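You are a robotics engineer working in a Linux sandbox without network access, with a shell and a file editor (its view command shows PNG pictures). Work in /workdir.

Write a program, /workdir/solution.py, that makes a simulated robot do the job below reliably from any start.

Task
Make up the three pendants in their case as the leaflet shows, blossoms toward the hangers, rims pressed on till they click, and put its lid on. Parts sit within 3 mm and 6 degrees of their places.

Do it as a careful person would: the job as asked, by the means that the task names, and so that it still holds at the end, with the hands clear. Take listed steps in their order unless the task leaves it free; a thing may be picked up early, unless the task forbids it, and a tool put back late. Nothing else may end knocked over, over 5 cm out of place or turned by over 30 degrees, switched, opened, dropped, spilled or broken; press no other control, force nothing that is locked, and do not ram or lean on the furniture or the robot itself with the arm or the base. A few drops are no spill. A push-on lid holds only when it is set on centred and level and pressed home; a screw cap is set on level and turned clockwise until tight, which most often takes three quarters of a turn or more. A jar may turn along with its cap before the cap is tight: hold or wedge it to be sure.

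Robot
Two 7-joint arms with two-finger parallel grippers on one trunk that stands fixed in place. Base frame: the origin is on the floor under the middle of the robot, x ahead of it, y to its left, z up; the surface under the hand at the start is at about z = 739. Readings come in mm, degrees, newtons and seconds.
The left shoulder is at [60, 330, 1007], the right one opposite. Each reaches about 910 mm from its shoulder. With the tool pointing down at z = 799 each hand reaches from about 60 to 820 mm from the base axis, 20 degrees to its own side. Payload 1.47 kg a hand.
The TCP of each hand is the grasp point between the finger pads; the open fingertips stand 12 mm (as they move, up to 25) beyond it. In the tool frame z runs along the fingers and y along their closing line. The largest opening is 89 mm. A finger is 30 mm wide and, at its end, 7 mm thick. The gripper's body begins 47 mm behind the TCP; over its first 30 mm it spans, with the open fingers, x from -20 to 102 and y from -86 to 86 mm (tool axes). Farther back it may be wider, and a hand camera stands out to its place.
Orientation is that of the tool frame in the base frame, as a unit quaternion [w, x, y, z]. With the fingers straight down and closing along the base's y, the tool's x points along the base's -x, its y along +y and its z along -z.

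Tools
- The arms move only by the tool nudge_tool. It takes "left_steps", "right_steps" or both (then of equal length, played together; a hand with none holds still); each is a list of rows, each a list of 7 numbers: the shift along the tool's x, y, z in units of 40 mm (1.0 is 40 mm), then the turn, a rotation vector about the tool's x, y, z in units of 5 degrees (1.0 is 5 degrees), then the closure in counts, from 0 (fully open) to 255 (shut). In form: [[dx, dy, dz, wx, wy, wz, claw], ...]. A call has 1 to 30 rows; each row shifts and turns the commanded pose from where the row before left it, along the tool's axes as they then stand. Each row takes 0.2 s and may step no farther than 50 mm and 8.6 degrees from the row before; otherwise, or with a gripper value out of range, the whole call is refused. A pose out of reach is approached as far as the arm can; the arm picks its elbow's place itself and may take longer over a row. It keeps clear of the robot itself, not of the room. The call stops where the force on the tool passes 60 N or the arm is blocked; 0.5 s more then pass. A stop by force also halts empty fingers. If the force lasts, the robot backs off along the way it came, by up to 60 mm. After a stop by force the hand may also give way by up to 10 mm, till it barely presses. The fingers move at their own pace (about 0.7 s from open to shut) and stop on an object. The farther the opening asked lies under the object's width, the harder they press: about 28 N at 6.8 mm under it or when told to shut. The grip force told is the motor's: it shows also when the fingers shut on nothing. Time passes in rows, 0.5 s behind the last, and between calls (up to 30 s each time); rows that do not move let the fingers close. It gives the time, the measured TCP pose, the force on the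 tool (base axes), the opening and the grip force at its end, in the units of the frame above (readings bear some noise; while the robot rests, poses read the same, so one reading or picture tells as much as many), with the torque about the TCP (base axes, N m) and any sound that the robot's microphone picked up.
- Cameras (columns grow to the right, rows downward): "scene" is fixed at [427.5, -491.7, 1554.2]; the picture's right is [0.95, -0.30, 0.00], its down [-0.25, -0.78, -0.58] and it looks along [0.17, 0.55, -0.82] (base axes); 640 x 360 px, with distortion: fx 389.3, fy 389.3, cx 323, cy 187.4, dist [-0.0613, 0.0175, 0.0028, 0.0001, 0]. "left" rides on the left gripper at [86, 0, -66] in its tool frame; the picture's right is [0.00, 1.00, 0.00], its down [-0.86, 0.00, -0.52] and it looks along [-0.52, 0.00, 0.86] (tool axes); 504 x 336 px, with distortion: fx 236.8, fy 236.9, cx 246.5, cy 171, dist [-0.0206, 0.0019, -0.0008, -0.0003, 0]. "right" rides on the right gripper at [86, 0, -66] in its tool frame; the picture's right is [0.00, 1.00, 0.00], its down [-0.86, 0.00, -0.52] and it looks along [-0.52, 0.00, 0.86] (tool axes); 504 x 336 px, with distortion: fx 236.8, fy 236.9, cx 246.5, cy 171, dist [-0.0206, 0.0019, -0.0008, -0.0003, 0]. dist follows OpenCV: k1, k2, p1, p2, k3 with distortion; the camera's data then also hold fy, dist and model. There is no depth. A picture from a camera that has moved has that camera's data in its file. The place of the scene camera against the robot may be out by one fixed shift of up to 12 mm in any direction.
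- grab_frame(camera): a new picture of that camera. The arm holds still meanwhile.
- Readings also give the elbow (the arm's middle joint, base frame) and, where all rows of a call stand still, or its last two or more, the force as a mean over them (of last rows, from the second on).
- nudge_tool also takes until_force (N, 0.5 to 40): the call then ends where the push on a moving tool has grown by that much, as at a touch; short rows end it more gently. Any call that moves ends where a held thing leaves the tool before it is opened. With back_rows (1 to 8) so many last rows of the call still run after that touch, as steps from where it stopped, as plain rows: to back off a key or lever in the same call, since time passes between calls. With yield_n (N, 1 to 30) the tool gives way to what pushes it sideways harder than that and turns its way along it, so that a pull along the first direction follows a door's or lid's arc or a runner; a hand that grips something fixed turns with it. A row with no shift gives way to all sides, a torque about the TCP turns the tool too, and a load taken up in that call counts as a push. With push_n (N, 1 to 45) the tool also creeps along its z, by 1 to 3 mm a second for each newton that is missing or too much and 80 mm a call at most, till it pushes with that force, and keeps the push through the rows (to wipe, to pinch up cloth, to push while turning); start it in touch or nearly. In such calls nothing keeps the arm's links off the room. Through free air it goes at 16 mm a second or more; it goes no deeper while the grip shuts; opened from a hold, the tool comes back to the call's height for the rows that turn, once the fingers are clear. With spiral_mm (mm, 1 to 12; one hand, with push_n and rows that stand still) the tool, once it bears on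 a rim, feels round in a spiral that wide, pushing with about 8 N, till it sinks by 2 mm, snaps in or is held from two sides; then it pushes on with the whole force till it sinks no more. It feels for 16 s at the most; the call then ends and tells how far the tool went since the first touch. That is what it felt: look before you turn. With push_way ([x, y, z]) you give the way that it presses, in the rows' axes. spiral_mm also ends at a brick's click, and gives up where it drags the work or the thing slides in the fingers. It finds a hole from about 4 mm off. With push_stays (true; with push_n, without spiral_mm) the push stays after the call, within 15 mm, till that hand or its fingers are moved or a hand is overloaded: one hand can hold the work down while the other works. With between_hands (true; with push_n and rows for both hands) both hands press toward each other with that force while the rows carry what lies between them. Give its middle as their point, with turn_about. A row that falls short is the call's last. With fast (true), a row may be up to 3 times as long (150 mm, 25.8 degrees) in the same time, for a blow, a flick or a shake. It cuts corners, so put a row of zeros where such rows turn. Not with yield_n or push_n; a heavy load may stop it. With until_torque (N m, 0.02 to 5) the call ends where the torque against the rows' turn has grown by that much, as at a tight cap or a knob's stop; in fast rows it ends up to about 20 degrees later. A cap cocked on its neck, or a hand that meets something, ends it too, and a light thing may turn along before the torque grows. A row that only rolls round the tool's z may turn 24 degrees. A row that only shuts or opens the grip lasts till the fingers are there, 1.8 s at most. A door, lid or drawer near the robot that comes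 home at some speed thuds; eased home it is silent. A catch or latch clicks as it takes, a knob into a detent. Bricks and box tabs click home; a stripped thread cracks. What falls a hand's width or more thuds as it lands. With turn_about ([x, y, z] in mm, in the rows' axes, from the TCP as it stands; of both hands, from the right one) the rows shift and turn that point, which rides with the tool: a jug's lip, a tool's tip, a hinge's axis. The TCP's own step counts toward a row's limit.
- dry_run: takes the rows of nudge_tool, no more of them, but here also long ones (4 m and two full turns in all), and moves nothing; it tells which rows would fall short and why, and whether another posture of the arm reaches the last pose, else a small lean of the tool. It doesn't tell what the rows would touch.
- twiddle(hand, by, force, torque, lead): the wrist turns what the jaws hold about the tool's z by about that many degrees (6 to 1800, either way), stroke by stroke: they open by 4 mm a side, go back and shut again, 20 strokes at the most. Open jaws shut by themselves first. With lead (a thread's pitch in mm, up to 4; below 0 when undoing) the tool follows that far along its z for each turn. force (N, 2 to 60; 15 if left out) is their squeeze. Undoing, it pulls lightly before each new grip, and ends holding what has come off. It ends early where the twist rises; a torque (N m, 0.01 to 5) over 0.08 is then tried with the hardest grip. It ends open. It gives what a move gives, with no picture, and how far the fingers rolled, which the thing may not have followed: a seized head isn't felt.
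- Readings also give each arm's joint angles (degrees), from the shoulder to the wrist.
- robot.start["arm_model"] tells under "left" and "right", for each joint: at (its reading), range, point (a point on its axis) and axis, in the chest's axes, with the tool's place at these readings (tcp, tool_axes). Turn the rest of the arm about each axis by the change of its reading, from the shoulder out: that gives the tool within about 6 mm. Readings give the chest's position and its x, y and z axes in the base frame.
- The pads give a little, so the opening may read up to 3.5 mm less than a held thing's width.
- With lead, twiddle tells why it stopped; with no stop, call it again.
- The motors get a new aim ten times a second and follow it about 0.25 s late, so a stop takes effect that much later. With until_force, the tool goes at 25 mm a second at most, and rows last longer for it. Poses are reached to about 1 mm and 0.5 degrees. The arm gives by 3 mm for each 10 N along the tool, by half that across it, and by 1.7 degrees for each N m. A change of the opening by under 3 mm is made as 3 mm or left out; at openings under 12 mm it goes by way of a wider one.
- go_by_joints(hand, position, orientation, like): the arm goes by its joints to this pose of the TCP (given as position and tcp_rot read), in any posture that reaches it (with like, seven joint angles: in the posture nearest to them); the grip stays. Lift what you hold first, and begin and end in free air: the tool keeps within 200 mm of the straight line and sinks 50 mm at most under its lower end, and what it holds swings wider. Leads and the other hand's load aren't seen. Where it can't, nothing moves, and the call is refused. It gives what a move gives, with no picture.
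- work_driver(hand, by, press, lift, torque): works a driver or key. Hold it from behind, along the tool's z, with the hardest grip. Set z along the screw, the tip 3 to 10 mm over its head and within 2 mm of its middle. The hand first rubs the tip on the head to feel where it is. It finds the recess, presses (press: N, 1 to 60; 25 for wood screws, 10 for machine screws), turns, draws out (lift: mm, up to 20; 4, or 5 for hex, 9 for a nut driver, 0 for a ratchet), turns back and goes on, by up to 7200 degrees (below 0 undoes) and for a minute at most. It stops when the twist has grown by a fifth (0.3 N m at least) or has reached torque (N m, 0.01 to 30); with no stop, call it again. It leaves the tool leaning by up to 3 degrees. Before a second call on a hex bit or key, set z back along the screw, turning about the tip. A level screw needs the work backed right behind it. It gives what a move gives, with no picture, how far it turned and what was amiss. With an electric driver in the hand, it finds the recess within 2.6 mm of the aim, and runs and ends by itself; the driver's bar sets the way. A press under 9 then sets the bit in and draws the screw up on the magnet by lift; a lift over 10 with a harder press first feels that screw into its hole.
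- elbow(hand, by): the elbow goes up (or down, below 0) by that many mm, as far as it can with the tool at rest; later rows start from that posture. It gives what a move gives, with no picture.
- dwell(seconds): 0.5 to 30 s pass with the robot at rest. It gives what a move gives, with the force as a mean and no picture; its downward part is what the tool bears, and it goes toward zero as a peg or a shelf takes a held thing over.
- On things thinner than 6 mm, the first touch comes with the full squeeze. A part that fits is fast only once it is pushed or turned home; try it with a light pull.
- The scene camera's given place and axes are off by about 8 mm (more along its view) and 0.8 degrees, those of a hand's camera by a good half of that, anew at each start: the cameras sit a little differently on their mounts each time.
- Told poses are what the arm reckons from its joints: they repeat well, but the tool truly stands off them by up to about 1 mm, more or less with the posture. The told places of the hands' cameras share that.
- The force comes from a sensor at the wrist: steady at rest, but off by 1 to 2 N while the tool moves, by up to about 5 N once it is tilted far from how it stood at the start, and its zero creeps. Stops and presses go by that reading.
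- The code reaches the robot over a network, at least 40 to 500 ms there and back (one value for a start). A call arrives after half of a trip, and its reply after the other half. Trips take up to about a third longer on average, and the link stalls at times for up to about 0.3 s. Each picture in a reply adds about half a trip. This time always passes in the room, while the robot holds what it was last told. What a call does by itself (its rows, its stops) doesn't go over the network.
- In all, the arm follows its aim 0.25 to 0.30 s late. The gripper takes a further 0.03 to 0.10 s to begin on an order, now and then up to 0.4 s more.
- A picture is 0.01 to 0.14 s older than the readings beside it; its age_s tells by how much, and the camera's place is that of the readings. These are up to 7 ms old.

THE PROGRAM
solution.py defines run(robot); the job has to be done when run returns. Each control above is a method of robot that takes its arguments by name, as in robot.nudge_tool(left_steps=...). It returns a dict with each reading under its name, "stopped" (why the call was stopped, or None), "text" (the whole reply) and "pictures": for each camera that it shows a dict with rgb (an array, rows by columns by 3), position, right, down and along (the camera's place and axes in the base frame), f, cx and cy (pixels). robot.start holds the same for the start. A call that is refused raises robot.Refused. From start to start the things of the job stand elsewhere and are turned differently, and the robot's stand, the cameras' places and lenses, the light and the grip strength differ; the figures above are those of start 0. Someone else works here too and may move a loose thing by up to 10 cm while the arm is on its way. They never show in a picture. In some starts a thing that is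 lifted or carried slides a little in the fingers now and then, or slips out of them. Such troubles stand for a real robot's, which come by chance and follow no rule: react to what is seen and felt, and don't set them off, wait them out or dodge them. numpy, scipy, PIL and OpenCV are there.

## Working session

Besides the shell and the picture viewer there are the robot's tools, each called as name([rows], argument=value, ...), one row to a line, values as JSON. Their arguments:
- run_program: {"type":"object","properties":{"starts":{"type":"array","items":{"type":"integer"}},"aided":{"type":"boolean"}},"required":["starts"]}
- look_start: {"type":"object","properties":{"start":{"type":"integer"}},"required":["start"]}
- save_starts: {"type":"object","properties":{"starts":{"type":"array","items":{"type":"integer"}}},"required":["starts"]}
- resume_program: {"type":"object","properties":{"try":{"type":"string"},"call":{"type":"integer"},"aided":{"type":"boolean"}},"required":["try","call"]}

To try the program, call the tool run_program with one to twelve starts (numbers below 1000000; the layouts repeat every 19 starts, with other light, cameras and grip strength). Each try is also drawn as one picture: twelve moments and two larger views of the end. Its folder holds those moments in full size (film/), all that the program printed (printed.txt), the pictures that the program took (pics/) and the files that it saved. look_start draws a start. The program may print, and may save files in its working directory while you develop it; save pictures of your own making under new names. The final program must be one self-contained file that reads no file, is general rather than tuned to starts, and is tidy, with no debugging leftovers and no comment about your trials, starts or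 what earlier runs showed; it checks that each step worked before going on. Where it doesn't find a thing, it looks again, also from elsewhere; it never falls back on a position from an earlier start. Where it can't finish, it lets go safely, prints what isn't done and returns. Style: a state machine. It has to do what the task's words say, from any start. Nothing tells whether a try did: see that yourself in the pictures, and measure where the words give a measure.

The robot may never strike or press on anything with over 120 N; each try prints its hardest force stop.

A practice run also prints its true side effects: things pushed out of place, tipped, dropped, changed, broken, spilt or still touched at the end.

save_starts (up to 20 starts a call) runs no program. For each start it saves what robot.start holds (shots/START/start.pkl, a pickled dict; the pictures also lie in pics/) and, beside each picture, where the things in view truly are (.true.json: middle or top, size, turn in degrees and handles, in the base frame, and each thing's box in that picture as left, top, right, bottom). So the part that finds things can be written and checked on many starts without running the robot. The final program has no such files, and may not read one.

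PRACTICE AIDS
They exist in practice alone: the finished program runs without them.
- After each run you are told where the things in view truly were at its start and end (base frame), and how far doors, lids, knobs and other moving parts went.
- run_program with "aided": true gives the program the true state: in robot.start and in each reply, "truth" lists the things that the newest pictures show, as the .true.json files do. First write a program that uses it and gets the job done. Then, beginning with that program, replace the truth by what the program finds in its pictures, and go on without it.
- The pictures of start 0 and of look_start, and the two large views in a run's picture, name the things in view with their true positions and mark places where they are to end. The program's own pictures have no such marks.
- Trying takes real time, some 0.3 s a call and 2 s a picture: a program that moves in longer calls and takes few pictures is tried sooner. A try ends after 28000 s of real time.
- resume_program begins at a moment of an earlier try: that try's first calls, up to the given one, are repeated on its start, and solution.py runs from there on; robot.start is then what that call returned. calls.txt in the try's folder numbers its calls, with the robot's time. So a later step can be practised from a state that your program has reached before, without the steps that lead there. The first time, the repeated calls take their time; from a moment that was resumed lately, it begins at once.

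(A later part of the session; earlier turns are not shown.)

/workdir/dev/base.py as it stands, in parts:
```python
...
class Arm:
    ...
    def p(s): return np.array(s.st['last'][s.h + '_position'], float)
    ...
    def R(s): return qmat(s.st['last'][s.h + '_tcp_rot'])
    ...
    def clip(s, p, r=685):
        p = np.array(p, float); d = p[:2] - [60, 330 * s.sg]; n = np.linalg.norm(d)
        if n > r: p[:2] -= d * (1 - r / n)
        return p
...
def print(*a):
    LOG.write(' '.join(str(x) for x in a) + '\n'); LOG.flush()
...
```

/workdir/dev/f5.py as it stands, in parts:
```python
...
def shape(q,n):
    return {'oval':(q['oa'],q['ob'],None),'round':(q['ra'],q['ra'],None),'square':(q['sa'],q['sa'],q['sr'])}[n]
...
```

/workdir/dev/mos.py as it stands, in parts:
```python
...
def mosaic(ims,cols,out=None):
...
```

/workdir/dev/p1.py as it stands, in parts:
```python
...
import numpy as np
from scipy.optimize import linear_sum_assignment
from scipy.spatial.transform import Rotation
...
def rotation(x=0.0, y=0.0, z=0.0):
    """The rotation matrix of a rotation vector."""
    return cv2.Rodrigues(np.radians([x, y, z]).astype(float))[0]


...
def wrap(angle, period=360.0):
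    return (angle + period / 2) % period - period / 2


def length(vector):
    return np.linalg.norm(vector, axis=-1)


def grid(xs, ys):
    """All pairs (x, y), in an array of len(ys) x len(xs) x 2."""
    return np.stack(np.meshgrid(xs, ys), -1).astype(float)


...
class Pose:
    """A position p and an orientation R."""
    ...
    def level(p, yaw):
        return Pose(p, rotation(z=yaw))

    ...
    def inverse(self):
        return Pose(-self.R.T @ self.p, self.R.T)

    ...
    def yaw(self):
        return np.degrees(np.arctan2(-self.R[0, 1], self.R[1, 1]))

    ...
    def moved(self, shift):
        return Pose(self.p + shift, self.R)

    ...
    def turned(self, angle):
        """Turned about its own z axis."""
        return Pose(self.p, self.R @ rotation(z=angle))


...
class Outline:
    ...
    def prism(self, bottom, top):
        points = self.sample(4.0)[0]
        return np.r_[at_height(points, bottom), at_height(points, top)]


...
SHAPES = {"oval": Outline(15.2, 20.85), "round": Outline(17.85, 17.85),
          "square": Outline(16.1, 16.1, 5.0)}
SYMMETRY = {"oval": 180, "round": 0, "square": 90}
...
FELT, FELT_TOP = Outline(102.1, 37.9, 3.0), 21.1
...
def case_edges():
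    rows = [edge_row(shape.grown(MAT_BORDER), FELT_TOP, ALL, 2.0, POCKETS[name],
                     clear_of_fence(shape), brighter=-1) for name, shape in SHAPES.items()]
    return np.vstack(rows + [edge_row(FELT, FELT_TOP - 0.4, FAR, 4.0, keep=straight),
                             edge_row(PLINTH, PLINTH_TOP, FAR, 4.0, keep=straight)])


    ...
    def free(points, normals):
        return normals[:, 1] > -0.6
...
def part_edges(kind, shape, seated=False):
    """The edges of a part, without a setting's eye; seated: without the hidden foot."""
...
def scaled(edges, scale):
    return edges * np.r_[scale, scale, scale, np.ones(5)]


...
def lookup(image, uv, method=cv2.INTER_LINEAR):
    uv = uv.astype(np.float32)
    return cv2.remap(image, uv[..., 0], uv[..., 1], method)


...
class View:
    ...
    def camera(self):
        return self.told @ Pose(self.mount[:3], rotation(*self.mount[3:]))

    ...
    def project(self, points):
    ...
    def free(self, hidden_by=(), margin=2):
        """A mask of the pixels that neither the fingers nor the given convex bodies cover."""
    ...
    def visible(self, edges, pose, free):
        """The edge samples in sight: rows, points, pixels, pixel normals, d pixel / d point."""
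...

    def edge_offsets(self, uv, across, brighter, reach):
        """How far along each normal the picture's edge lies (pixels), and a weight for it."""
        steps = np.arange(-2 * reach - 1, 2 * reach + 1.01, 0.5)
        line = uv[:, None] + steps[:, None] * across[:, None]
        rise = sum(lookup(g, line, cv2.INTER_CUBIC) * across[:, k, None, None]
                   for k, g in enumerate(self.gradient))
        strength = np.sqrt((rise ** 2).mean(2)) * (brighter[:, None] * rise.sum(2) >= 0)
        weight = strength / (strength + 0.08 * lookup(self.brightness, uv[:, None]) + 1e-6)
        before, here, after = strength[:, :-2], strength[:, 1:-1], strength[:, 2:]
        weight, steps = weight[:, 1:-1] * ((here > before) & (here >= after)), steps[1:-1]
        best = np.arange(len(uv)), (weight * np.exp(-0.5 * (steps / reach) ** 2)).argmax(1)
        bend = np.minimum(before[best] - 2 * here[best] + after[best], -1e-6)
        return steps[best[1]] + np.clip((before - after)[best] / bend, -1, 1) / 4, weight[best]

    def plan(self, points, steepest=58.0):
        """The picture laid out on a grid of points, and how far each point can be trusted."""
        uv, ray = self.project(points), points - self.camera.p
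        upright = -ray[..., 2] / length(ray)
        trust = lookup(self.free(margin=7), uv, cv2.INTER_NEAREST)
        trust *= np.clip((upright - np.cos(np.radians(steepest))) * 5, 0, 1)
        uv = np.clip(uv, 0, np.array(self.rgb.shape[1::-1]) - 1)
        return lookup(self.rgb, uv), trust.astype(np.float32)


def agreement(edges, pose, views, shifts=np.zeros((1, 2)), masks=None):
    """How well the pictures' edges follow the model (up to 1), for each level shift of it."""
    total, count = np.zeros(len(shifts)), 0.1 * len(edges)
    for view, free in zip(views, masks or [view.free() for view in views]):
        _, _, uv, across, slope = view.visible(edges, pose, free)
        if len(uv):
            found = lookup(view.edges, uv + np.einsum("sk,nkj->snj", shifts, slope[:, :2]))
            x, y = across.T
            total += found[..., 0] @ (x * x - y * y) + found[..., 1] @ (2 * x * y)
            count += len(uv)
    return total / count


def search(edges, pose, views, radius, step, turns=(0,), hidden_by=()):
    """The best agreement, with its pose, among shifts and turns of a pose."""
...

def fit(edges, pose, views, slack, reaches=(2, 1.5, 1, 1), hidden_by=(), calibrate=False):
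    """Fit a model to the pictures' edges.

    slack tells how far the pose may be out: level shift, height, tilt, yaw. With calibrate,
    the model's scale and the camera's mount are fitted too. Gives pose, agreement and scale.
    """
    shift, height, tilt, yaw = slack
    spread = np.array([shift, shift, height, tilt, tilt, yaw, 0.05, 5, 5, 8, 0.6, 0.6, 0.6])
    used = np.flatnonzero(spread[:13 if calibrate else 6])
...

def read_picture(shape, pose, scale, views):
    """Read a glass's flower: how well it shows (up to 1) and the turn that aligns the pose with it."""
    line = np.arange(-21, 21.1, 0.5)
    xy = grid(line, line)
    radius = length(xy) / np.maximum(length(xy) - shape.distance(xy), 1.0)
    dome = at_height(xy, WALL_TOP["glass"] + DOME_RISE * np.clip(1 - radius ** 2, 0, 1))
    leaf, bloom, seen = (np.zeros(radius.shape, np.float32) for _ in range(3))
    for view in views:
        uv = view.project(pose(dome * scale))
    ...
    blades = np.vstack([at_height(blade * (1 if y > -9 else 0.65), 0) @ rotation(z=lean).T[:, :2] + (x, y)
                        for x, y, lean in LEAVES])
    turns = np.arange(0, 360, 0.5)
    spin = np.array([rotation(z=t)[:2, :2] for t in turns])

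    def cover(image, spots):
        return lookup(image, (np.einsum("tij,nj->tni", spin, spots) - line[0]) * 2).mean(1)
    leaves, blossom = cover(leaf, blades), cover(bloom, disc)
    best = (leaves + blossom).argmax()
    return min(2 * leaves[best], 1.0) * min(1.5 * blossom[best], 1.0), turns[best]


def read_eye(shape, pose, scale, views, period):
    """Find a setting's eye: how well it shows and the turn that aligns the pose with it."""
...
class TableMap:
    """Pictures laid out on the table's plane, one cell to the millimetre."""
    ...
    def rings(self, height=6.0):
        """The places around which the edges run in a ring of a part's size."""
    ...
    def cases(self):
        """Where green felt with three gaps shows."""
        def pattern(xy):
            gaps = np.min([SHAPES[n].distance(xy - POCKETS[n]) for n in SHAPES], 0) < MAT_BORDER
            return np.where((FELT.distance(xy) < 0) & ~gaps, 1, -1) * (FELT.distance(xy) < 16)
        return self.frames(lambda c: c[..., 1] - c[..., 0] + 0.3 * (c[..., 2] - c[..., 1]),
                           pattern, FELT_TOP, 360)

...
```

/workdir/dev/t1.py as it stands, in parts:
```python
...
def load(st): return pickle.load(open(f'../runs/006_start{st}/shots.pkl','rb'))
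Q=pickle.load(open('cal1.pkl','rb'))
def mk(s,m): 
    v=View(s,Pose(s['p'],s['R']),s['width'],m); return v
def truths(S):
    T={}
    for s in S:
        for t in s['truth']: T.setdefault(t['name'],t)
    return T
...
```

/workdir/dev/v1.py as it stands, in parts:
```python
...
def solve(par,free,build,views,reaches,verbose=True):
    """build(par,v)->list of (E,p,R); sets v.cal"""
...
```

```bash
cd /workdir; cat dev/mos.py; cat dev/tab.py; ls shots/0 shots/0/pics; python - <<'E'
import pickle
S=pickle.load(open('runs/006_start0/shots.pkl','rb'))
print(len(S),[ (i,s['tag'],s['hand'][0]) for i,s in enumerate(S)])
print({k:v for k,v in S[0].items() if k not in('rgb','truth')})
for t in S[35]['truth']: print(t)
E
```

```text
import cv2,numpy as np,sys
def mosaic(ims,cols,out=None):
    h=max(i.shape[0] for i in ims); w=max(i.shape[1] for i in ims)
    rows=(len(ims)+cols-1)//cols
    M=np.zeros((rows*h,cols*w,3),np.uint8)
    for k,i in enumerate(ims):
        if i.ndim==2: i=cv2.cvtColor(i,cv2.COLOR_GRAY2BGR)
        M[k//cols*h:k//cols*h+i.shape[0],k%cols*w:k%cols*w+i.shape[1]]=i
    if out: cv2.imwrite(out,M)
    return M
if __name__=='__main__':
    out,cols,sc=sys.argv[1],int(sys.argv[2]),float(sys.argv[3])
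    mosaic([cv2.resize(cv2.imread(f),None,fx=sc,fy=sc,interpolation=cv2.INTER_CUBIC) for f in sys.argv[4:]],cols,out)
import json,glob,pickle,numpy as np
for s in range(19):
    T={}
    for c in ['scene','left','right']:
        for t in json.load(open(f'shots/{s}/pics/000_{c}.true.json'))['things']:
            T[t['name']]=t
    st=pickle.load(open(f'shots/{s}/start.pkl','rb'))
    print('---',s,st['left_position'],st['right_position'],st['pictures']['scene']['position'], [ (st['pictures'][c]['rgb'].shape,st['pictures'][c]['f']) for c in ('scene','left')])
    for n in sorted(T):
        t=T[n]
        print('  %-24s'%n,t['centre'],t['size'],t['yaw'],t['tilt'],t['foot_top_z'],t.get('handles',''))
shots/0:
pics
start.pkl

shots/0/pics:
000_left.json
000_left.png
000_left.true.json
000_right.json
000_right.png
000_right.true.json
000_scene.json
000_scene.png
000_scene.true.json
54 [(0, 'survey', 'l'), (1, 'survey', 'l'), (2, 'survey', 'l'), (3, 'survey', 'l'), (4, 'survey', 'l'), (5, 'survey', 'l'), (6, 'survey', 'r'), (7, 'survey', 'r'), (8, 'survey', 'r'), (9, 'survey', 'r'), (10, 'survey', 'r'), (11, 'survey', 'r'), (12, 'cal', 'l'), (13, 'cal', 'l'), (14, 'cal', 'l'), (15, 'cal', 'l'), (16, 'cal', 'l'), (17, 'cal', 'l'), (18, 'cal', 'l'), (19, 'cal', 'l'), (20, 'cal', 'l'), (21, 'cal', 'l'), (22, 'oval brass setting', 'l'), (23, 'oval brass setting', 'l'), (24, 'round picture glass', 'l'), (25, 'round picture glass', 'l'), (26, 'square brass setting', 'l'), (27, 'square brass setting', 'l'), (28, 'square picture glass', 'l'), (29, 'square picture glass', 'l'), (30, 'glazed case lid', 'l'), (31, 'glazed case lid', 'l'), (32, 'square bronze rim', 'l'), (33, 'square bronze rim', 'l'), (34, 'cal', 'r'), (35, 'cal', 'r'), (36, 'cal', 'r'), (37, 'cal', 'r'), (38, 'cal', 'r'),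 (39, 'cal', 'r'), (40, 'cal', 'r'), (41, 'cal', 'r'), (42, 'cal', 'r'), (43, 'cal', 'r'), (44, 'oval picture glass', 'r'), (45, 'oval picture glass', 'r'), (46, 'round brass setting', 'r'), (47, 'round brass setting', 'r'), (48, 'glazed case lid', 'r'), (49, 'glazed case lid', 'r'), (50, 'oval bronze rim', 'r'), (51, 'oval bronze rim', 'r'), (52, 'round bronze rim', 'r'), (53, 'round bronze rim', 'r')]
{'position': array([262.4, 276.1, 976.1]), 'right': array([-0.2596,  0.9657,  0.0011]), 'down': array([0.8259, 0.2215, 0.5186]), 'along': array([ 0.5006,  0.1355, -0.855 ]), 'f': 236.8, 'cx': 246.5, 'cy': 171.0, 'fy': 236.9, 'dist': array([-0.0206,  0.0019, -0.0008, -0.0003,  0.    ]), 'model': 'radial', 'age_s': 0.019, 'tag': 'survey', 'hand': 'left', 'p': array([345.1, 299.6, 910.3]), 'R': array([[-9.66157650e-01, -2.57921791e-01,  3.96802755e-03],
       [-2.57921791e-01,  9.66165658e-01,  5.20528336e-04],
       [-3.96802755e-03, -5.20528336e-04, -9.99991992e-01]]), 'width': 0.0, 'q': [65.2, -55.9, -52.5, 153.6, -43.3, 73.9, -121.3]}
{'name': 'pendant case', 'centre': [583.0, -45.0, 751.0], 'size': [218.0, 92.0, 25.0], 'yaw': -89.0, 'tilt': 0, 'foot_top_z': [739.0, 764.0]}
{'name': 'oval brass setting', 'centre': [484.0, 48.0, 743.0], 'size': [34.0, 58.0, 8.0], 'yaw': -98.0, 'tilt': 0, 'foot_top_z': [739.0, 747.0]}
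{'name': 'oval picture glass', 'centre': [553.0, -183.0, 744.0], 'size': [30.0, 42.0, 11.0], 'yaw': -114.0, 'tilt': 0, 'foot_top_z': [739.0, 750.0]}
{'name': 'round brass setting', 'centre': [456.0, -110.0, 743.0], 'size': [39.0, 52.0, 8.0], 'yaw': 94.0, 'tilt': 0, 'foot_top_z': [739.0, 747.0]}
{'name': 'round picture glass', 'centre': [439.0, 236.0, 744.0], 'size': [35.0, 35.0, 11.0], 'yaw': -178.0, 'tilt': 0, 'foot_top_z': [739.0, 750.0]}
{'name': 'square brass setting', 'centre': [634.0, 245.0, 743.0], 'size': [36.0, 48.0, 8.0], 'yaw': -83.0, 'tilt': 0, 'foot_top_z': [739.0, 747.0]}
{'name': 'square picture glass', 'centre': [495.0, 261.0, 744.0], 'size': [32.0, 32.0, 11.0], 'yaw': -100.0, 'tilt': 0, 'foot_top_z': [739.0, 750.0]}
{'name': 'glazed case lid', 'centre': [710.0, 13.0, 762.0], 'size': [216.0, 89.0, 47.0], 'yaw': -84.0, 'tilt': 0, 'foot_top_z': [739.0, 785.0]}
{'name': 'oval bronze rim', 'centre': [728.0, -224.0, 743.0], 'size': [38.0, 49.0, 9.0], 'yaw': 156.0, 'tilt': 0, 'foot_top_z': [739.0, 748.0]}
{'name': 'round bronze rim', 'centre': [486.0, -266.0, 743.0], 'size': [44.0, 44.0, 9.0], 'yaw': -9.0, 'tilt': 0, 'foot_top_z': [739.0, 748.0]}
{'name': 'square bronze rim', 'centre': [699.0, 164.0, 743.0], 'size': [40.0, 40.0, 9.0], 'yaw': -107.0, 'tilt': 0, 'foot_top_z': [739.0, 748.0]}
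{'name': 'pendant leaflet', 'centre': [900.0, 45.0, 871.0], 'size': [420.0, 193.0, 265.0], 'yaw': -83.0, 'tilt': 0, 'foot_top_z': [739.0, 1004.0]}
{'name': 'red tape gun', 'centre': [582.0, 516.0, 768.0], 'size': [307.0, 125.0, 58.0], 'yaw': 9.0, 'tilt': 0, 'foot_top_z': [739.0, 797.0], 'handles': [[492.0, 484.0, 768.0]]}
{'name': 'brown carton back bottom flap', 'centre': [446.0, 720.0, 750.0], 'handles': [[419.0, 684.0, 750.0]], 'moves': 'turns', 'axis': [0.07, -1.0, 0.0], 'pivot': [484.0, 723.0, 750.0], 'now': 0.0, 'shut_open': [90.0, 0.0]}
{'name': 'brown carton right wall', 'centre': [537.0, 696.0, 743.0], 'moves': 'turns', 'axis': [-1.0, -0.07, 0.0], 'pivot': [532.0, 771.0, 742.0], 'now': 2.0, 'shut_open': [90.0, 0.0]}
{'name': 'brown carton back wall', 'centre': [535.0, 726.0, 750.0], 'moves': 'turns', 'axis': [-1.0, -0.07, 0.0], 'pivot': [542.0, 621.0, 748.0], 'now': 178.0, 'shut_open': [90.0, 0.0]}
```

View /workdir/start0/pics/000_scene.png

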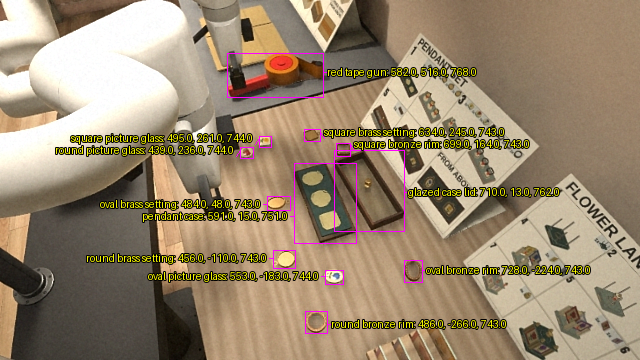

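```bash
cd /workdir/dev; python - <<'E'
import pickle,cv2
from mos import mosaic
S=pickle.load(open('../runs/006_start0/shots.pkl','rb'))
mosaic([S[i]['rgb'][...,::-1] for i in (17,19,22,24,27,28,30,32,44)],3,'../view/a.png')
E
```

```text
(no output)
```

View /workdir/view/a.png

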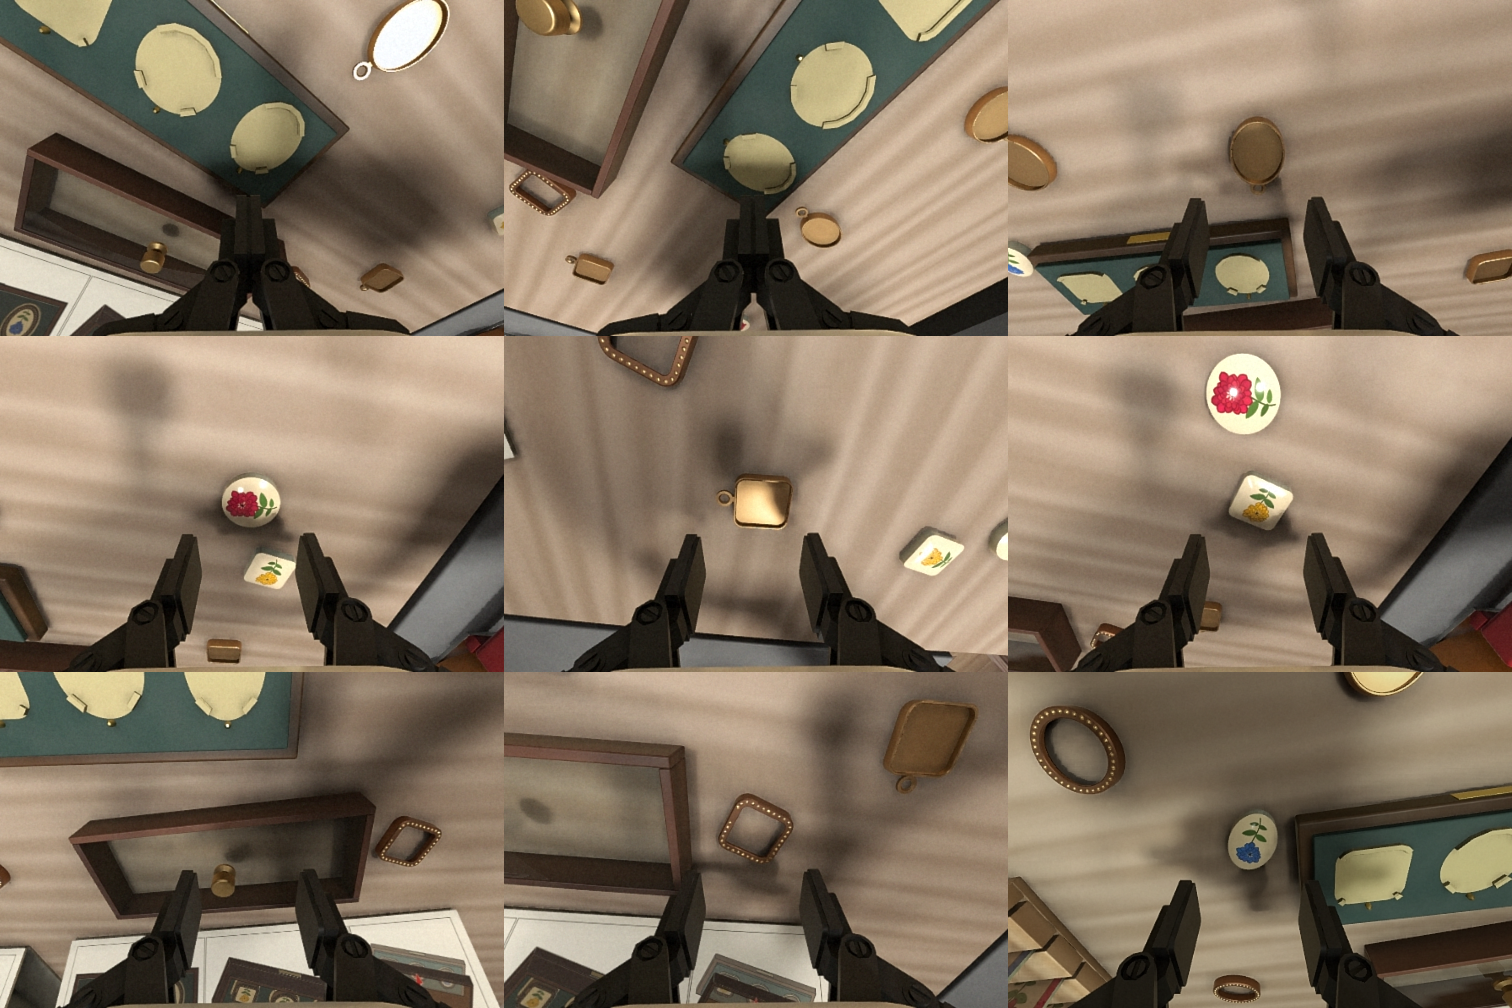

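```bash
cd /workdir; ls runs/005_start0 runs/005_start0/film; python - <<'E'
import pickle,json,numpy as np
st=pickle.load(open('shots/0/start.pkl','rb'))
print(st.keys())
print(json.dumps(st['arm_model']['right']))
for s in range(19):
    T={}
    for c in ['scene','left','right']:
        for t in json.load(open(f'shots/{s}/pics/000_{c}.true.json'))['things']:
            T[t['name']]=t
    o=[]
    def d(p,sg): return np.hypot(p[0]-60,p[1]-330*sg)
    C=T['pendant case']; a=np.radians(C['yaw'])
    pk={k:np.array(C['centre'][:2])+x*np.array([np.cos(a),np.sin(a)]) for k,x in (('oval',-67),('round',0),('square',67))}
    for n,t in T.items():
        if any(k in n for k in ('setting','glass',' rim','case lid')) and n.split()[0] in ('oval','round','square','glazed'):
            c=t['centre']; sg=1 if c[1]>0 else -1
            tgt=pk.get(n.split()[0],C['centre'])
            direct=any(d(c,g)<695 and d(tgt,g)<695 for g in (1,-1))
            if not direct:
                az=np.degrees(np.arctan2(c[1]-330*sg,c[0]-60))
                o.append('%s %s d%d ang%d t%d'%(n.split()[0][:2],n.split()[-1][:3],d(c,sg),abs((t['yaw']+90-az+90)%180-90),d(tgt,sg)))
    print(s,'pk',[int(min(d(p,1),d(p,-1))) for p in pk.values()],' | '.join(o))
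E
```

```text
runs/005_start0:
calls.txt
film
film.png
log.txt
pics
printed.txt
shots.pkl
solution.py

runs/005_start0/film:
00_0s.png
01_5s.png
02_11s.png
03_24s.png
04_30s.png
05_36s.png
06_43s.png
07_50s.png
08_56s.png
09_68s.png
10_75s.png
11_78s.png
dict_keys(['stopped', 'text', 'clock', 'left_position', 'left_tcp_rot', 'left_wrist_force', 'left_torque', 'left_grip_width', 'left_grip_force', 'left_joint angles', 'left_elbow', 'right_position', 'right_tcp_rot', 'right_wrist_force', 'right_torque', 'right_grip_width', 'right_grip_force', 'right_joint angles', 'right_elbow', 'chest position', 'chest axes', 'pictures', 'arm_model'])
{"at": [57.25, -21.1, -18.93, 117.11, -6.74, 83.03, -139.62], "range": [[-175.0, 175.0], [-116.0, 118.0], [-175.0, 175.0], [-3.0, 181.0], [-175.0, 175.0], [-95.0, 178.0], [-175.0, 175.0]], "point": [[60.0, -330.0, 0.0], [60.0, -330.0, 0.0], [2.9, -418.7, 273.4], [42.3, -388.9, 291.2], [314.5, -169.8, 325.8], [314.5, -169.8, 325.8], [372.4, -120.6, 228.7]], "axis": [[0.0, 0.0, 1.0], [-0.841, 0.541, 0.0], [-0.1947, -0.3027, 0.933], [-0.6318, 0.7663, 0.1168], [0.7565, 0.6424, -0.1221], [-0.6473, 0.7623, 0.0002], [-0.0007, -0.0003, -1.0]], "slides": [false, false, false, false, false, false, false], "tcp": [372.3, -120.7, 78.9], "tool_axes": [[-1.0, 0.0008, 0.0007], [0.0008, 1.0, -0.0003], [-0.0007, -0.0003, -1.0]]}
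0 pk [585, 617, 600] gl lid d723 ang31 t617
1 pk [603, 632, 602] sq set d718 ang88 t678 | gl lid d748 ang17 t632
2 pk [461, 439, 426] sq set d740 ang16 t426 | sq gla d746 ang57 t426
3 pk [586, 588, 560] gl lid d707 ang21 t588
4 pk [616, 609, 577] gl lid d709 ang7 t609 | sq rim d735 ang59 t686
5 pk [605, 631, 643] ov set d777 ang51 t605 | gl lid d780 ang29 t679 | ov rim d651 ang57 t719
6 pk [560, 593, 583] sq set d700 ang44 t631 | gl lid d710 ang22 t618
7 pk [574, 606, 586] gl lid d736 ang40 t606 | ro rim d745 ang31 t620
8 pk [658, 646, 640] ov set d702 ang7 t673 | ro set d715 ang19 t646 | ro gla d442 ang15 t723 | sq set d727 ang65 t775 | sq gla d660 ang88 t775 | gl lid d796 ang26 t646
9 pk [630, 636, 614] sq set d478 ang71 t714 | gl lid d766 ang25 t636
10 pk [534, 589, 633] ov set d736 ang17 t534 | gl lid d804 ang33 t598 | ov rim d696 ang43 t550
11 pk [460, 513, 568] gl lid d743 ang20 t589 | ro rim d701 ang21 t589
12 pk [590, 611, 570] ro gla d703 ang41 t615 | gl lid d727 ang5 t611
13 pk [595, 627, 630] ov gla d589 ang10 t697 | gl lid d753 ang7 t661 | ov rim d703 ang1 t697
14 pk [610, 612, 577] ro gla d803 ang84 t640 | gl lid d759 ang10 t612
15 pk [577, 610, 588] gl lid d744 ang33 t621
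16 pk [520, 459, 400] gl lid d737 ang26 t459
17 pk [563, 603, 579] gl lid d705 ang17 t603
18 pk [595, 616, 644] ov gla d675 ang42 t784 | sq set d759 ang47 t644 | gl lid d754 ang11 t616 | ov rim d480 ang4 t784
```

```bash
cd /workdir; python dev/mos.py view/a.png 2 1.2 runs/005_start0/film/03_24s.png runs/005_start0/film/06_43s.png runs/005_start0/film/09_68s.png runs/006_start14/film/09*.png
```

```text
(no output)
```

View /workdir/view/a.png

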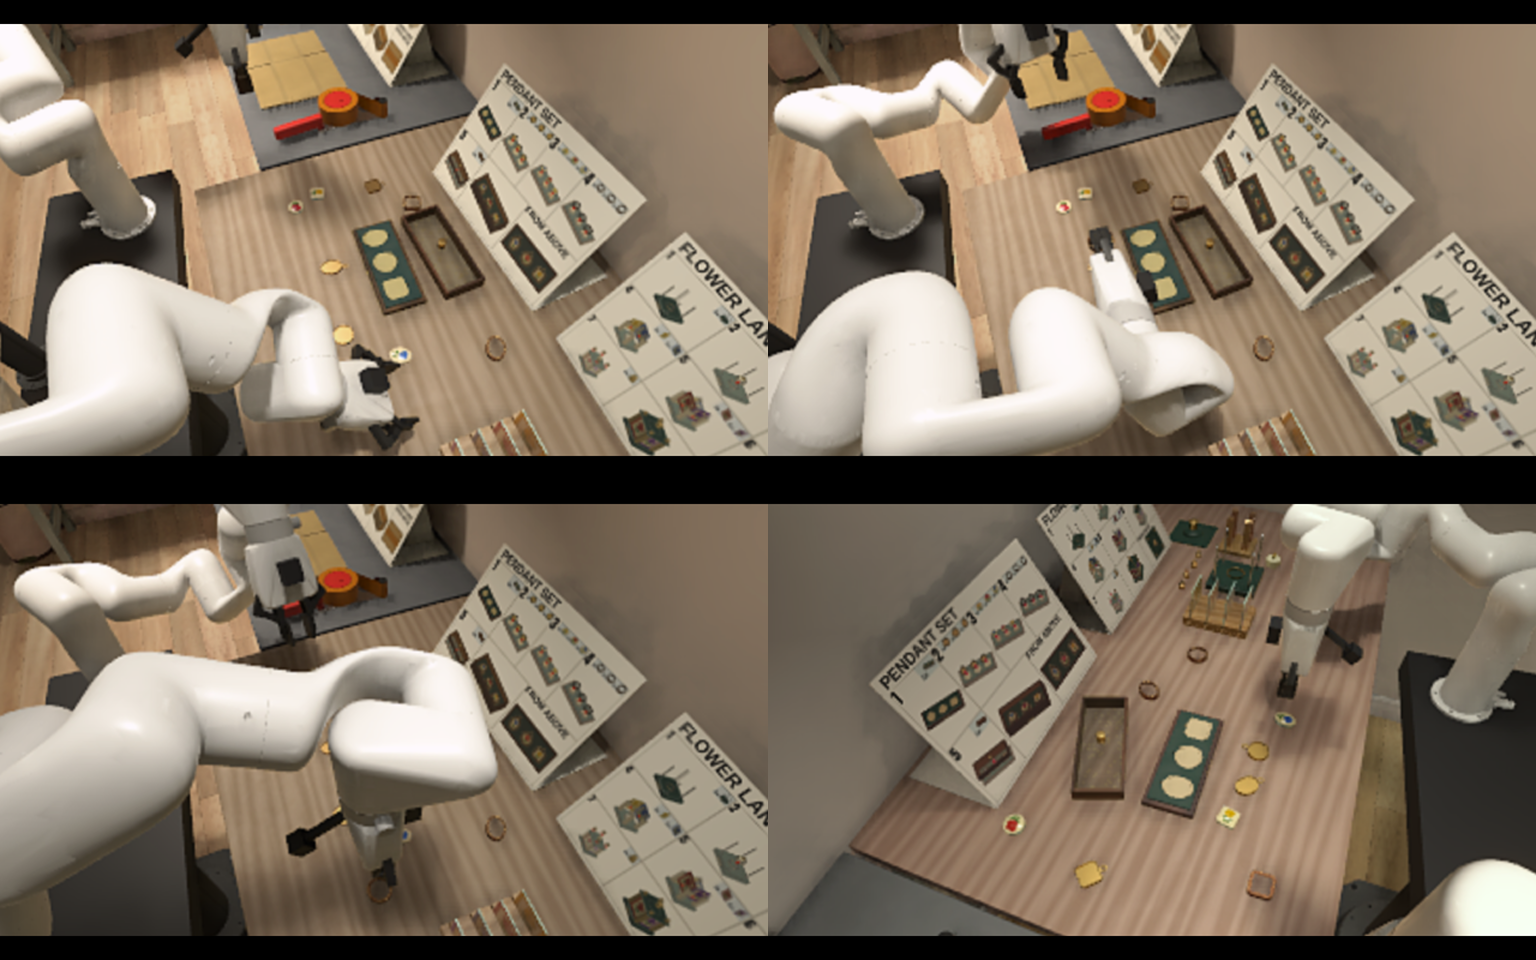

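```bash
cd /workdir/dev; python - <<'E'
s=open('p1.py').read()
a=s.index('def fit(edges'); b=s.index('def read_picture')
new='''def fit(edges, pose, views, slack, reaches=(2, 1.5, 1, 1), hidden_by=()):
    """Fit a model to the pictures' edges; gives the agreement and the pose.

    slack tells how far the pose may be out: level shift, height, tilt, yaw.
    """
    spread = np.array(slack, float)[[0, 0, 1, 2, 2, 3]] + 1e-3
    masks, total = [view.free(hidden_by) for view in views], np.zeros(6)
    for reach in reaches:
        marks = [view.marks(edges, pose, free, reach) for view, free in zip(views, masks)]
        points, _, _, pull, offset, weight = (np.concatenate(column) for column in zip(*marks))
        J, step = np.c_[pull, np.radians(np.cross(points - pose.p, pull))], np.zeros(6)
        for tolerance in np.array([1.0, 0.6, 0.4, 0.3, 0.3]) * reach:
            w = 4 * weight ** 2 / (1 + ((offset - J @ step) / tolerance) ** 2) / reach ** 2
            step = np.linalg.solve(J.T @ (J * w[:, None]) + np.diag(spread ** -2.0),
                                   J.T @ (w * offset) - total / spread ** 2)
        total += step
        pose = Pose(pose.p + step[:3], rotation(*step[3:]) @ pose.R)
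    return agreement(edges, pose, views, masks=masks)[0], pose


def sight_case(pose, view, radius):
    """The case in the picture of a camera that is not yet calibrated."""
    edges, ray = case_edges(), pose.p - view.camera.p
    _, pose = best(search(edges, pose.moved(ray * k), [view], radius, 2.0, (-4, -2, 0, 2, 4))
                   for k in np.arange(-0.12, 0.13, 0.03))
    return fit(edges, pose, [view], (10, 15, 1.5, 5), (3, 2, 1.5, 1, 1))


def calibrate(views, poses):
    """Fill in a camera's mount from views of the case, each with the pose that it shows.

    Gives the case's pose, the kit's scale and the error that is left (pixels).
    """
    mount, marks = views[0].mount, []
    for view, pose in zip(views, poses):
        points, uv, across, _, offset, weight = view.marks(case_edges(), pose, view.free(), 1)
        marks.append((view, pose.inverse(points), uv + across * offset[:, None], across, weight))

    def errors(x):
        mount[:], case = x[:6], Pose.level(x[6:9], x[9])
        return np.concatenate([weight * ((view.project(case(points * x[10])) - uv) * across).sum(1)
                               for view, points, uv, across, weight in marks]
                              + [x[:6] * 0.3 / [5, 5, 8, 0.6, 0.6, 0.6]])
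    first = np.r_[mount, poses[-1].p, poses[-1].yaw, 1.0]
    x = least_squares(errors, first, loss="soft_l1", f_scale=0.2, x_scale="jac").x
    return Pose.level(x[6:9], x[9]), x[10], np.percentile(np.abs(errors(x)), 80)


'''
s=s[:a]+new+s[b:]
a=s.index('    def edge_offsets'); b=s.index('    def plan(')
new='''    def marks(self, edges, pose, free, reach):
        """Find the picture's edge near each sample in sight, up to twice reach away (pixels).

        Gives points, pixels, pixel normals, d offset / d point, offsets and weights.
        """
        seen, points, uv, across, slope = self.visible(edges, pose, free)
        pull = np.einsum("nkj,nj->nk", slope, across)
        steps = np.arange(-2 * reach - 1, 2 * reach + 1.01, 0.5)
        line = uv[:, None] + steps[:, None] * across[:, None]
        rise = sum(lookup(g, line, cv2.INTER_CUBIC) * across[:, k, None, None]
                   for k, g in enumerate(self.gradient))
        strength = np.sqrt((rise ** 2).mean(2)) * (seen[:, 7:] * rise.sum(2) >= 0)
        weight = strength / (strength + 0.08 * lookup(self.brightness, uv[:, None]) + 1e-6)
        before, here, after = strength[:, :-2], strength[:, 1:-1], strength[:, 2:]
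        weight, steps = weight[:, 1:-1] * ((here > before) & (here >= after)), steps[1:-1]
        peak = np.arange(len(uv)), (weight * np.exp(-0.5 * (steps / reach) ** 2)).argmax(1)
        bend = np.minimum(before[peak] - 2 * here[peak] + after[peak], -1e-6)
        offset = steps[peak[1]] + np.clip((before - after)[peak] / bend, -1, 1) / 4
        return points, uv, across, pull, offset, weight[peak]

'''
s=s[:a]+new+s[b:]
s=s.replace('''    uv = uv.astype(np.float32)
    return cv2.remap''','''    if not uv.size:
        return np.zeros(uv.shape[:-1] + image.shape[2:], np.float32)
    uv = uv.astype(np.float32)
    return cv2.remap''')
s=s.replace('''        if len(uv):
            found = lookup(view.edges, uv + np.einsum("sk,nkj->snj", shifts, slope[:, :2]))
            x, y = across.T
            total += found[..., 0] @ (x * x - y * y) + found[..., 1] @ (2 * x * y)
            count += len(uv)
''','''        found = lookup(view.edges, uv + np.tensordot(shifts, slope[:, :2], (1, 1)))
        x, y = across.T
        total += found[..., 0] @ (x * x - y * y) + found[..., 1] @ (2 * x * y)
        count += len(uv)
''')
s=s.replace('from scipy.optimize import linear_sum_assignment','from scipy.optimize import least_squares, linear_sum_assignment')
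s=s.replace('''def grid(xs''','''def best(scored):
    """Of tuples that begin with a score, the one with the highest."""
    return max(scored, key=lambda entry: entry[0])


def grid(xs''')
s=s.replace("    best = (leaves + blossom).argmax()\n    return min(2 * leaves[best], 1.0) * min(1.5 * blossom[best], 1.0), turns[best]","    i = (leaves + blossom).argmax()\n    return min(2 * leaves[i], 1.0) * min(1.5 * blossom[i], 1.0), turns[i]")
open('p1.py','w').write(s)
E
cat > t2.py <<'E'
from t1 import *
for st in (0,4,5,14):
    A=load(st); S=[s for s in A if s['tag']=='survey']; T=truths(S)
    M={h:np.zeros(6) for h in ('left','right')}
    V=[mk(s,M[s['hand']]) for s in S]
    t0=time.time(); m=TableMap(V,739.)
    res=[]
    for c in m.cases():
        v=max(V,key=lambda v: v.plan(c(FELT.prism(FELT_TOP,FELT_TOP))[None],62)[1].sum())
        for f in (0,180):
            sc,p=sight_case(c.turned(f),v,12); res.append((sc,p))
    print(st,[(round(s,2),np.round(p.p[:2]).tolist(),round(p.yaw)) for s,p in res],time.time()-t0)
    case=best(res)[1]
    for h in M:
        vs,ps=[],[]
        for i,s in enumerate(A):
            if s['tag']!='cal' or s['hand']!=h: continue
            v=mk(s,M[h]); sc,p=sight_case(Pose.level([*case.p[:2],739],case.yaw),v,24)
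            print('   ',i,round(sc,2),np.round(p.p,1),round(p.yaw,1),round(p.tilt,1))
            if st==0 and i<15: 
                if i==14: case=case.moved([-8,-60,0])
                continue
            vs.append(v); ps.append(p)
        t0=time.time(); c,s,e=calibrate(vs,ps)
        q=Q[st,h]
        print(h,np.round(c.p,2),round(c.yaw,2),round(s,4),round(e,2),np.round(M[h],2),time.time()-t0)
        print('   ',[round(q[k],3) for k in ('x','y','z','yaw','s')],np.round([q['c%d'%i] for i in range(6)],2))
        case=c
E
python t2.py
```

```text
0 [(np.float64(0.74), [596.0, 14.0], -88), (np.float64(0.56), [599.0, 14.0], 91), (np.float64(0.35), [469.0, 522.0], -174), (np.float64(0.33), [469.0, 523.0], 5), (np.float64(0.35), [522.0, 585.0], 6), (np.float64(0.33), [519.0, 584.0], -176), (np.float64(0.41), [592.0, -48.0], -87), (np.float64(0.35), [566.0, -35.0], 92)] 0.8593389987945557
    12 0.7 [595.4  13.7 725.5] -88.5 0.7
    13 0.71 [596.4  13.5 726.3] -88.5 0.6
    14 0.73 [595.4  14.6 725.8] -88.5 0.7
    15 0.72 [592.1 -48.  729.9] -89.4 0.7
    16 0.59 [587.3 -47.7 726.8] -89.1 0.7
    17 0.56 [587.3 -44.4 726.9] -89.3 0.8
    18 0.6 [585.  -42.  726.9] -89.1 0.7
    19 0.62 [581.7 -42.3 726.5] -89.0 0.6
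    20 0.64 [579.3 -39.4 728.4] -89.2 0.5
    21 0.75 [585.1 -46.7 726.4] -89.0 0.7
left [583.25 -45.98 738.49] -89.31 0.9983 0.34 [  0.     2.08 -12.17  -0.16   0.29   0.37] 0.10013580322265625
    [np.float64(583.201), np.float64(-46.167), np.float64(738.121), np.float64(-89.367), np.float64(1.0)] [  0.08   1.89 -12.38  -0.18   0.24   0.4 ]
    34 0.77 [589.1 -47.3 732.1] -89.8 0.1
    35 0.78 [589.2 -47.6 732.4] -90.0 0.2
    36 0.8 [589.7 -46.5 732.4] -89.8 0.1
    37 0.76 [590.4 -46.6 735.7] -90.2 0.7
    38 0.71 [588.7 -46.6 732.7] -89.9 0.2
    39 0.75 [585.9 -50.9 732.4] -90.0 0.3
    40 0.7 [581.2 -51.8 732.5] -89.8 0.1
    41 0.73 [577.1 -49.2 732.5] -89.7 0.3
    42 0.79 [576.7 -50.5 734.9] -89.7 0.2
    43 0.73 [581.8 -49.4 731.5] -89.8 0.2
right [582.95 -45.2  738.95] -89.5 0.9933 0.3 [ 1.67 -1.68 -7.28  0.07  0.17 -0.24] 0.11463332176208496
    [np.float64(582.909), np.float64(-45.198), np.float64(738.847), np.float64(-89.523), np.float64(0.993)] [ 1.61 -1.77 -7.07  0.05  0.18 -0.24]
4 [(np.float64(0.35), [629.0, 454.0], 0), (np.float64(0.31), [630.0, 451.0], 176), (np.float64(0.83), [603.0, -46.0], -94), (np.float64(0.67), [599.0, -42.0], 86), (np.float64(0.09), [638.0, 354.0], -170), (np.float64(0.12), [638.0, 365.0], 4), (np.float64(0.33), [597.0, -102.0], -92), (np.float64(0.28), [589.0, -102.0], 86)] 0.7690937519073486
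    12 0.78 [602.7 -44.9 726.9] -94.0 0.8
    13 0.79 [602.8 -45.6 728.3] -94.0 0.5
    14 0.79 [603.9 -43.7 728. ] -94.0 0.5
    15 0.81 [605.6 -44.5 732.6] -94.1 0.1
    16 0.77 [601.9 -44.2 728.3] -93.9 0.5
    17 0.77 [602.2 -44.  728.3] -93.9 0.5
    18 0.78 [602.2 -44.  728.1] -93.9 0.6
    19 0.77 [602.2 -44.1 728.1] -93.9 0.5
    20 0.78 [602.2 -44.  728.1] -93.9 0.6
    21 0.78 [602.2 -44.  728.1] -93.9 0.5
left [596.16 -38.45 740.12] -93.45 0.979 0.2 [  2.76  -1.02 -10.01  -0.22   0.52  -0.24] 0.1472759246826172
    [np.float64(596.367), np.float64(-38.156), np.float64(739.762), np.float64(-93.448), np.float64(0.979)] [ 3.12 -1.16 -9.59 -0.25  0.51 -0.26]
    34 0.76 [599.6 -39.2 733.9] -93.2 0.2
    35 0.79 [599.5 -40.  734.9] -93.2 0.3
    36 0.74 [599.2 -38.3 735.3] -93.2 0.4
    37 0.82 [599.1 -39.2 736.1] -93.2 0.7
    38 0.69 [597.9 -39.4 734.4] -93.1 0.3
    39 0.76 [595.9 -40.4 734.7] -93.2 0.3
    40 0.67 [593.7 -39.5 734.9] -93.2 0.4
    41 0.73 [592.7 -37.1 734.7] -93.1 0.4
    42 0.78 [592.2 -37.5 735.7] -93.1 0.3
    43 0.76 [594.3 -39.1 733.7] -93.3 0.8
right [595.88 -37.09 739.2 ] -93.24 0.9832 0.29 [ 2.85  1.1  -1.9   0.38 -0.16 -0.03] 0.11341404914855957
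    [np.float64(595.866), np.float64(-37.07), np.float64(739.137), np.float64(-93.221), np.float64(0.983)] [ 2.85  0.97 -1.92  0.35 -0.16 -0.05]
5 [(np.float64(0.76), [629.0, 48.0], -90), (np.float64(0.63), [629.0, 49.0], 89), (np.float64(0.39), [632.0, 112.0], -92), (np.float64(0.31), [629.0, 111.0], 90), (np.float64(0.42), [628.0, -5.0], -91), (np.float64(0.32), [628.0, -5.0], 89), (np.float64(0.11), [651.0, 452.0], 164), (np.float64(0.13), [662.0, 510.0], -11)] 0.8755199909210205
    12 0.79 [627.4  48.  735.6] -90.4 0.2
    13 0.8 [627.8  48.4 734.4] -90.4 0.3
    14 0.8 [626.6  47.2 734.9] -90.4 0.3
    15 0.82 [628.2  47.1 735.5] -90.3 0.3
    16 0.75 [628.4  47.  734.5] -90.4 0.3
    17 0.77 [627.3  49.1 734.6] -90.3 0.4
    18 0.77 [626.   49.8 735.1] -90.4 0.3
    19 0.76 [624.1  49.3 734.7] -90.4 0.1
    20 0.77 [623.9  49.6 735.6] -90.3 0.3
    21 0.82 [625.8  49.5 735. ] -90.4 0.5
left [625.58  47.51 735.28] -90.83 1.0133 0.32 [ 1.26 -0.73 -4.    0.21 -0.42  0.3 ] 0.10942268371582031
    [np.float64(625.548), np.float64(47.494), np.float64(735.094), np.float64(-90.812), np.float64(1.013)] [ 1.26 -0.94 -3.82  0.18 -0.43  0.3 ]
    36 0.78 [617.7  51.  735.2] -90.4 0.6
    37 0.81 [618.1  51.5 734. ] -90.4 0.5
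    38 0.77 [617.5  50.3 734.8] -90.4 0.5
    39 0.82 [619.3  50.5 732.2] -90.2 0.4
    40 0.79 [618.1  50.7 734.7] -90.4 0.5
    41 0.81 [621.8  54.6 734.4] -90.4 0.4
    42 0.75 [627.3  54.4 734.4] -90.4 0.2
    43 0.79 [631.4  50.5 734.1] -90.4 0.3
    44 0.77 [631.   50.  732.9] -90.4 0.4
    45 0.79 [626.   55.  737.7] -90.6 1.0
right [624.8   47.91 735.27] -90.69 1.0101 0.34 [-2.33  5.85  0.76 -0.01 -0.49  0.06] 0.13026714324951172
    [np.float64(624.798), np.float64(47.881), np.float64(734.962), np.float64(-90.781), np.float64(1.01)] [-2.28  5.39  0.98 -0.1  -0.53  0.12]
14 [(np.float64(0.34), [645.0, 546.0], 1), (np.float64(0.32), [646.0, 535.0], 176), (np.float64(0.8), [587.0, -36.0], -94), (np.float64(0.65), [588.0, -36.0], 86), (np.float64(0.33), [587.0, -100.0], -87), (np.float64(0.2), [591.0, -101.0], 87), (np.float64(0.07), [685.0, 400.0], -174), (np.float64(0.12), [683.0, 397.0], 4)] 0.8433358669281006
    12 0.76 [585.4 -24.9 746.7] -93.5 0.1
    13 0.78 [585.2 -23.1 744.2] -93.6 0.3
    14 0.79 [583.8 -26.9 744.5] -93.5 0.3
    15 0.81 [585.9 -25.5 740.8] -93.4 0.7
    16 0.71 [586.8 -25.6 744.1] -93.5 0.3
    17 0.75 [587.5 -30.2 743.7] -93.4 0.4
    18 0.68 [591.4 -32.8 744. ] -93.6 0.3
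    19 0.73 [596.2 -31.8 743.8] -93.6 0.3
    20 0.72 [596.6 -32.  742.6] -93.6 0.3
    21 0.78 [589.9 -29.7 748.5] -93.5 0.7
left [592.77 -26.66 738.44] -93.8 1.0387 0.28 [ 0.41  4.61  2.01  0.39 -0.25  0.16] 0.12445330619812012
    [np.float64(592.724), np.float64(-26.684), np.float64(738.301), np.float64(-93.79), np.float64(1.039)] [ 0.45  4.53  1.92  0.39 -0.26  0.17]
    32 0.79 [588.7 -32.2 752.5] -94.5 0.3
    33 0.81 [587.4 -30.3 750.7] -94.5 0.6
    34 0.77 [588.6 -34.  750.1] -94.4 0.4
    35 0.81 [586.9 -31.1 747.9] -94.5 0.7
    36 0.73 [590.9 -31.1 750.2] -94.5 0.3
    37 0.79 [587.7 -28.8 750.1] -94.5 0.6
    38 0.71 [587.6 -25.4 749.6] -94.5 0.7
    39 0.79 [590.5 -22.9 749.6] -94.4 0.5
    40 0.79 [592.8 -21.5 748.5] -94.6 0.3
    41 0.78 [588.3 -30.4 752.5] -94.4 0.6
right [592.07 -27.16 738.77] -93.8 1.0383 0.34 [ 2.52 -1.89  4.85  0.47  0.64 -0.41] 0.1586589813232422
    [np.float64(592.022), np.float64(-27.129), np.float64(738.431), np.float64(-93.795), np.float64(1.038)] [ 2.48 -2.39  5.08  0.38  0.65 -0.41]
```

```bash
cd /workdir/dev; cat > t3.py <<'E'
from t1 import *
KINDS=('setting','glass','rim')
def tname(k,s): return f"{s} {dict(setting='brass setting',glass='picture glass',rim='bronze rim')[k]}"
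def tpose(t,z,sc=1):
    c=np.array(t['centre'][:2])-(rotation(z=t['yaw'])@[0,6.2*sc,0])[:2]*('setting' in t['name'])
    return Pose.level([*c,z],t['yaw'])
def identify(place, views, scale, radius):
    found={}
    for name,shape in SHAPES.items():
        period=SYMMETRY[name]
        for kind in KINDS:
            edges=scaled(part_edges(kind,shape),scale)
            _,pose=search(edges,Pose(place),views,radius,1.0,np.arange(0,period or 1,10))
            score,pose=fit(edges,pose,views,(3,0.3,0,10 if period else 0),(1.5,1,1))
            cue=0
            if kind=='glass': cue,turn=read_picture(shape,pose,scale,views)
            elif kind=='setting': cue,turn=read_eye(shape,pose,scale,views,period)
            else: turn=0
            found[kind,name]=(score,cue,pose,turn)
    return found
def near(V,p,n=3):
    V=[v for v in V if v.plan(p[None,None]+[0,0,4],60)[1][0,0]>0]
    return sorted(V,key=lambda v:length(v.camera.p-p))[:n]
def setup(st):
    A=load(st); M={h:np.array([Q[st,h]['c%d'%i] for i in range(6)]) for h in ('left','right')}
    return A,M,(Q[st,'left']['z']+Q[st,'right']['z'])/2,(Q[st,'left']['s']+Q[st,'right']['s'])/2
def show(f): return ' '.join('%s%s %2d/%2d'%(k[0][0],k[1][0],100*v[0],100*v[1]) for k,v in sorted(f.items()))
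if __name__=='__main__':
  for st in (0,4,5,14):
    A,M,z,sc=setup(st); S=[s for s in A if s['tag']=='survey']; T=truths(S)
    V=[mk(s,M[s['hand']]) for s in S]
    t0=time.time(); R=TableMap(V,z).rings()
    for r in R[:16]:
        f=identify(r,near(V,r),sc,6)
        lab=[(k,n) for k in KINDS for n in SHAPES if length(tpose(T[tname(k,n)],z).p-r)<10]
        e=''
        if lab:
            _,_,p,turn=f[lab[0]]; tp=tpose(T[tname(*lab[0])],z,sc); e='%.1f %.0f'%(length(p.p-tp.p),wrap(p.yaw+turn-tp.yaw,360 if lab[0][0]!='rim' else SYMMETRY[lab[0][1]] or 1))
        print(st,(lab[0][0][0]+lab[0][1][0]) if lab else '--',show(f),e)
    print(time.time()-t0)
E
python t3.py
```

```text
0 sr go 65/ 0 gr 77/ 0 gs 58/ 0 ro 49/ 0 rr 51/ 0 rs 41/ 0 so 63/ 0 sr 76/53 ss 56/22 1.2 -1Traceback (most recent call last):
  File "/workdir/dev/t3.py", line 34, in <module>
    f=identify(r,near(V,r),sc,6)
  File "/workdir/dev/t3.py", line 14, in identify
    score,pose=fit(edges,pose,views,(3,0.3,0,10 if period else 0),(1.5,1,1))
               ~~~^^^^^^^^^^^^^^^^^^^^^^^^^^^^^^^^^^^^^^^^^^^^^^^^^^^^^^^^^^
  File "/workdir/dev/p1.py", line 414, in fit
    points, _, _, pull, offset, weight = (np.concatenate(column) for column in zip(*marks))
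    ^^^^^^^^^^^^^^^^^^^^^^^^^^^^^^^^^^
ValueError: not enough values to unpack (expected 6, got 0)
```

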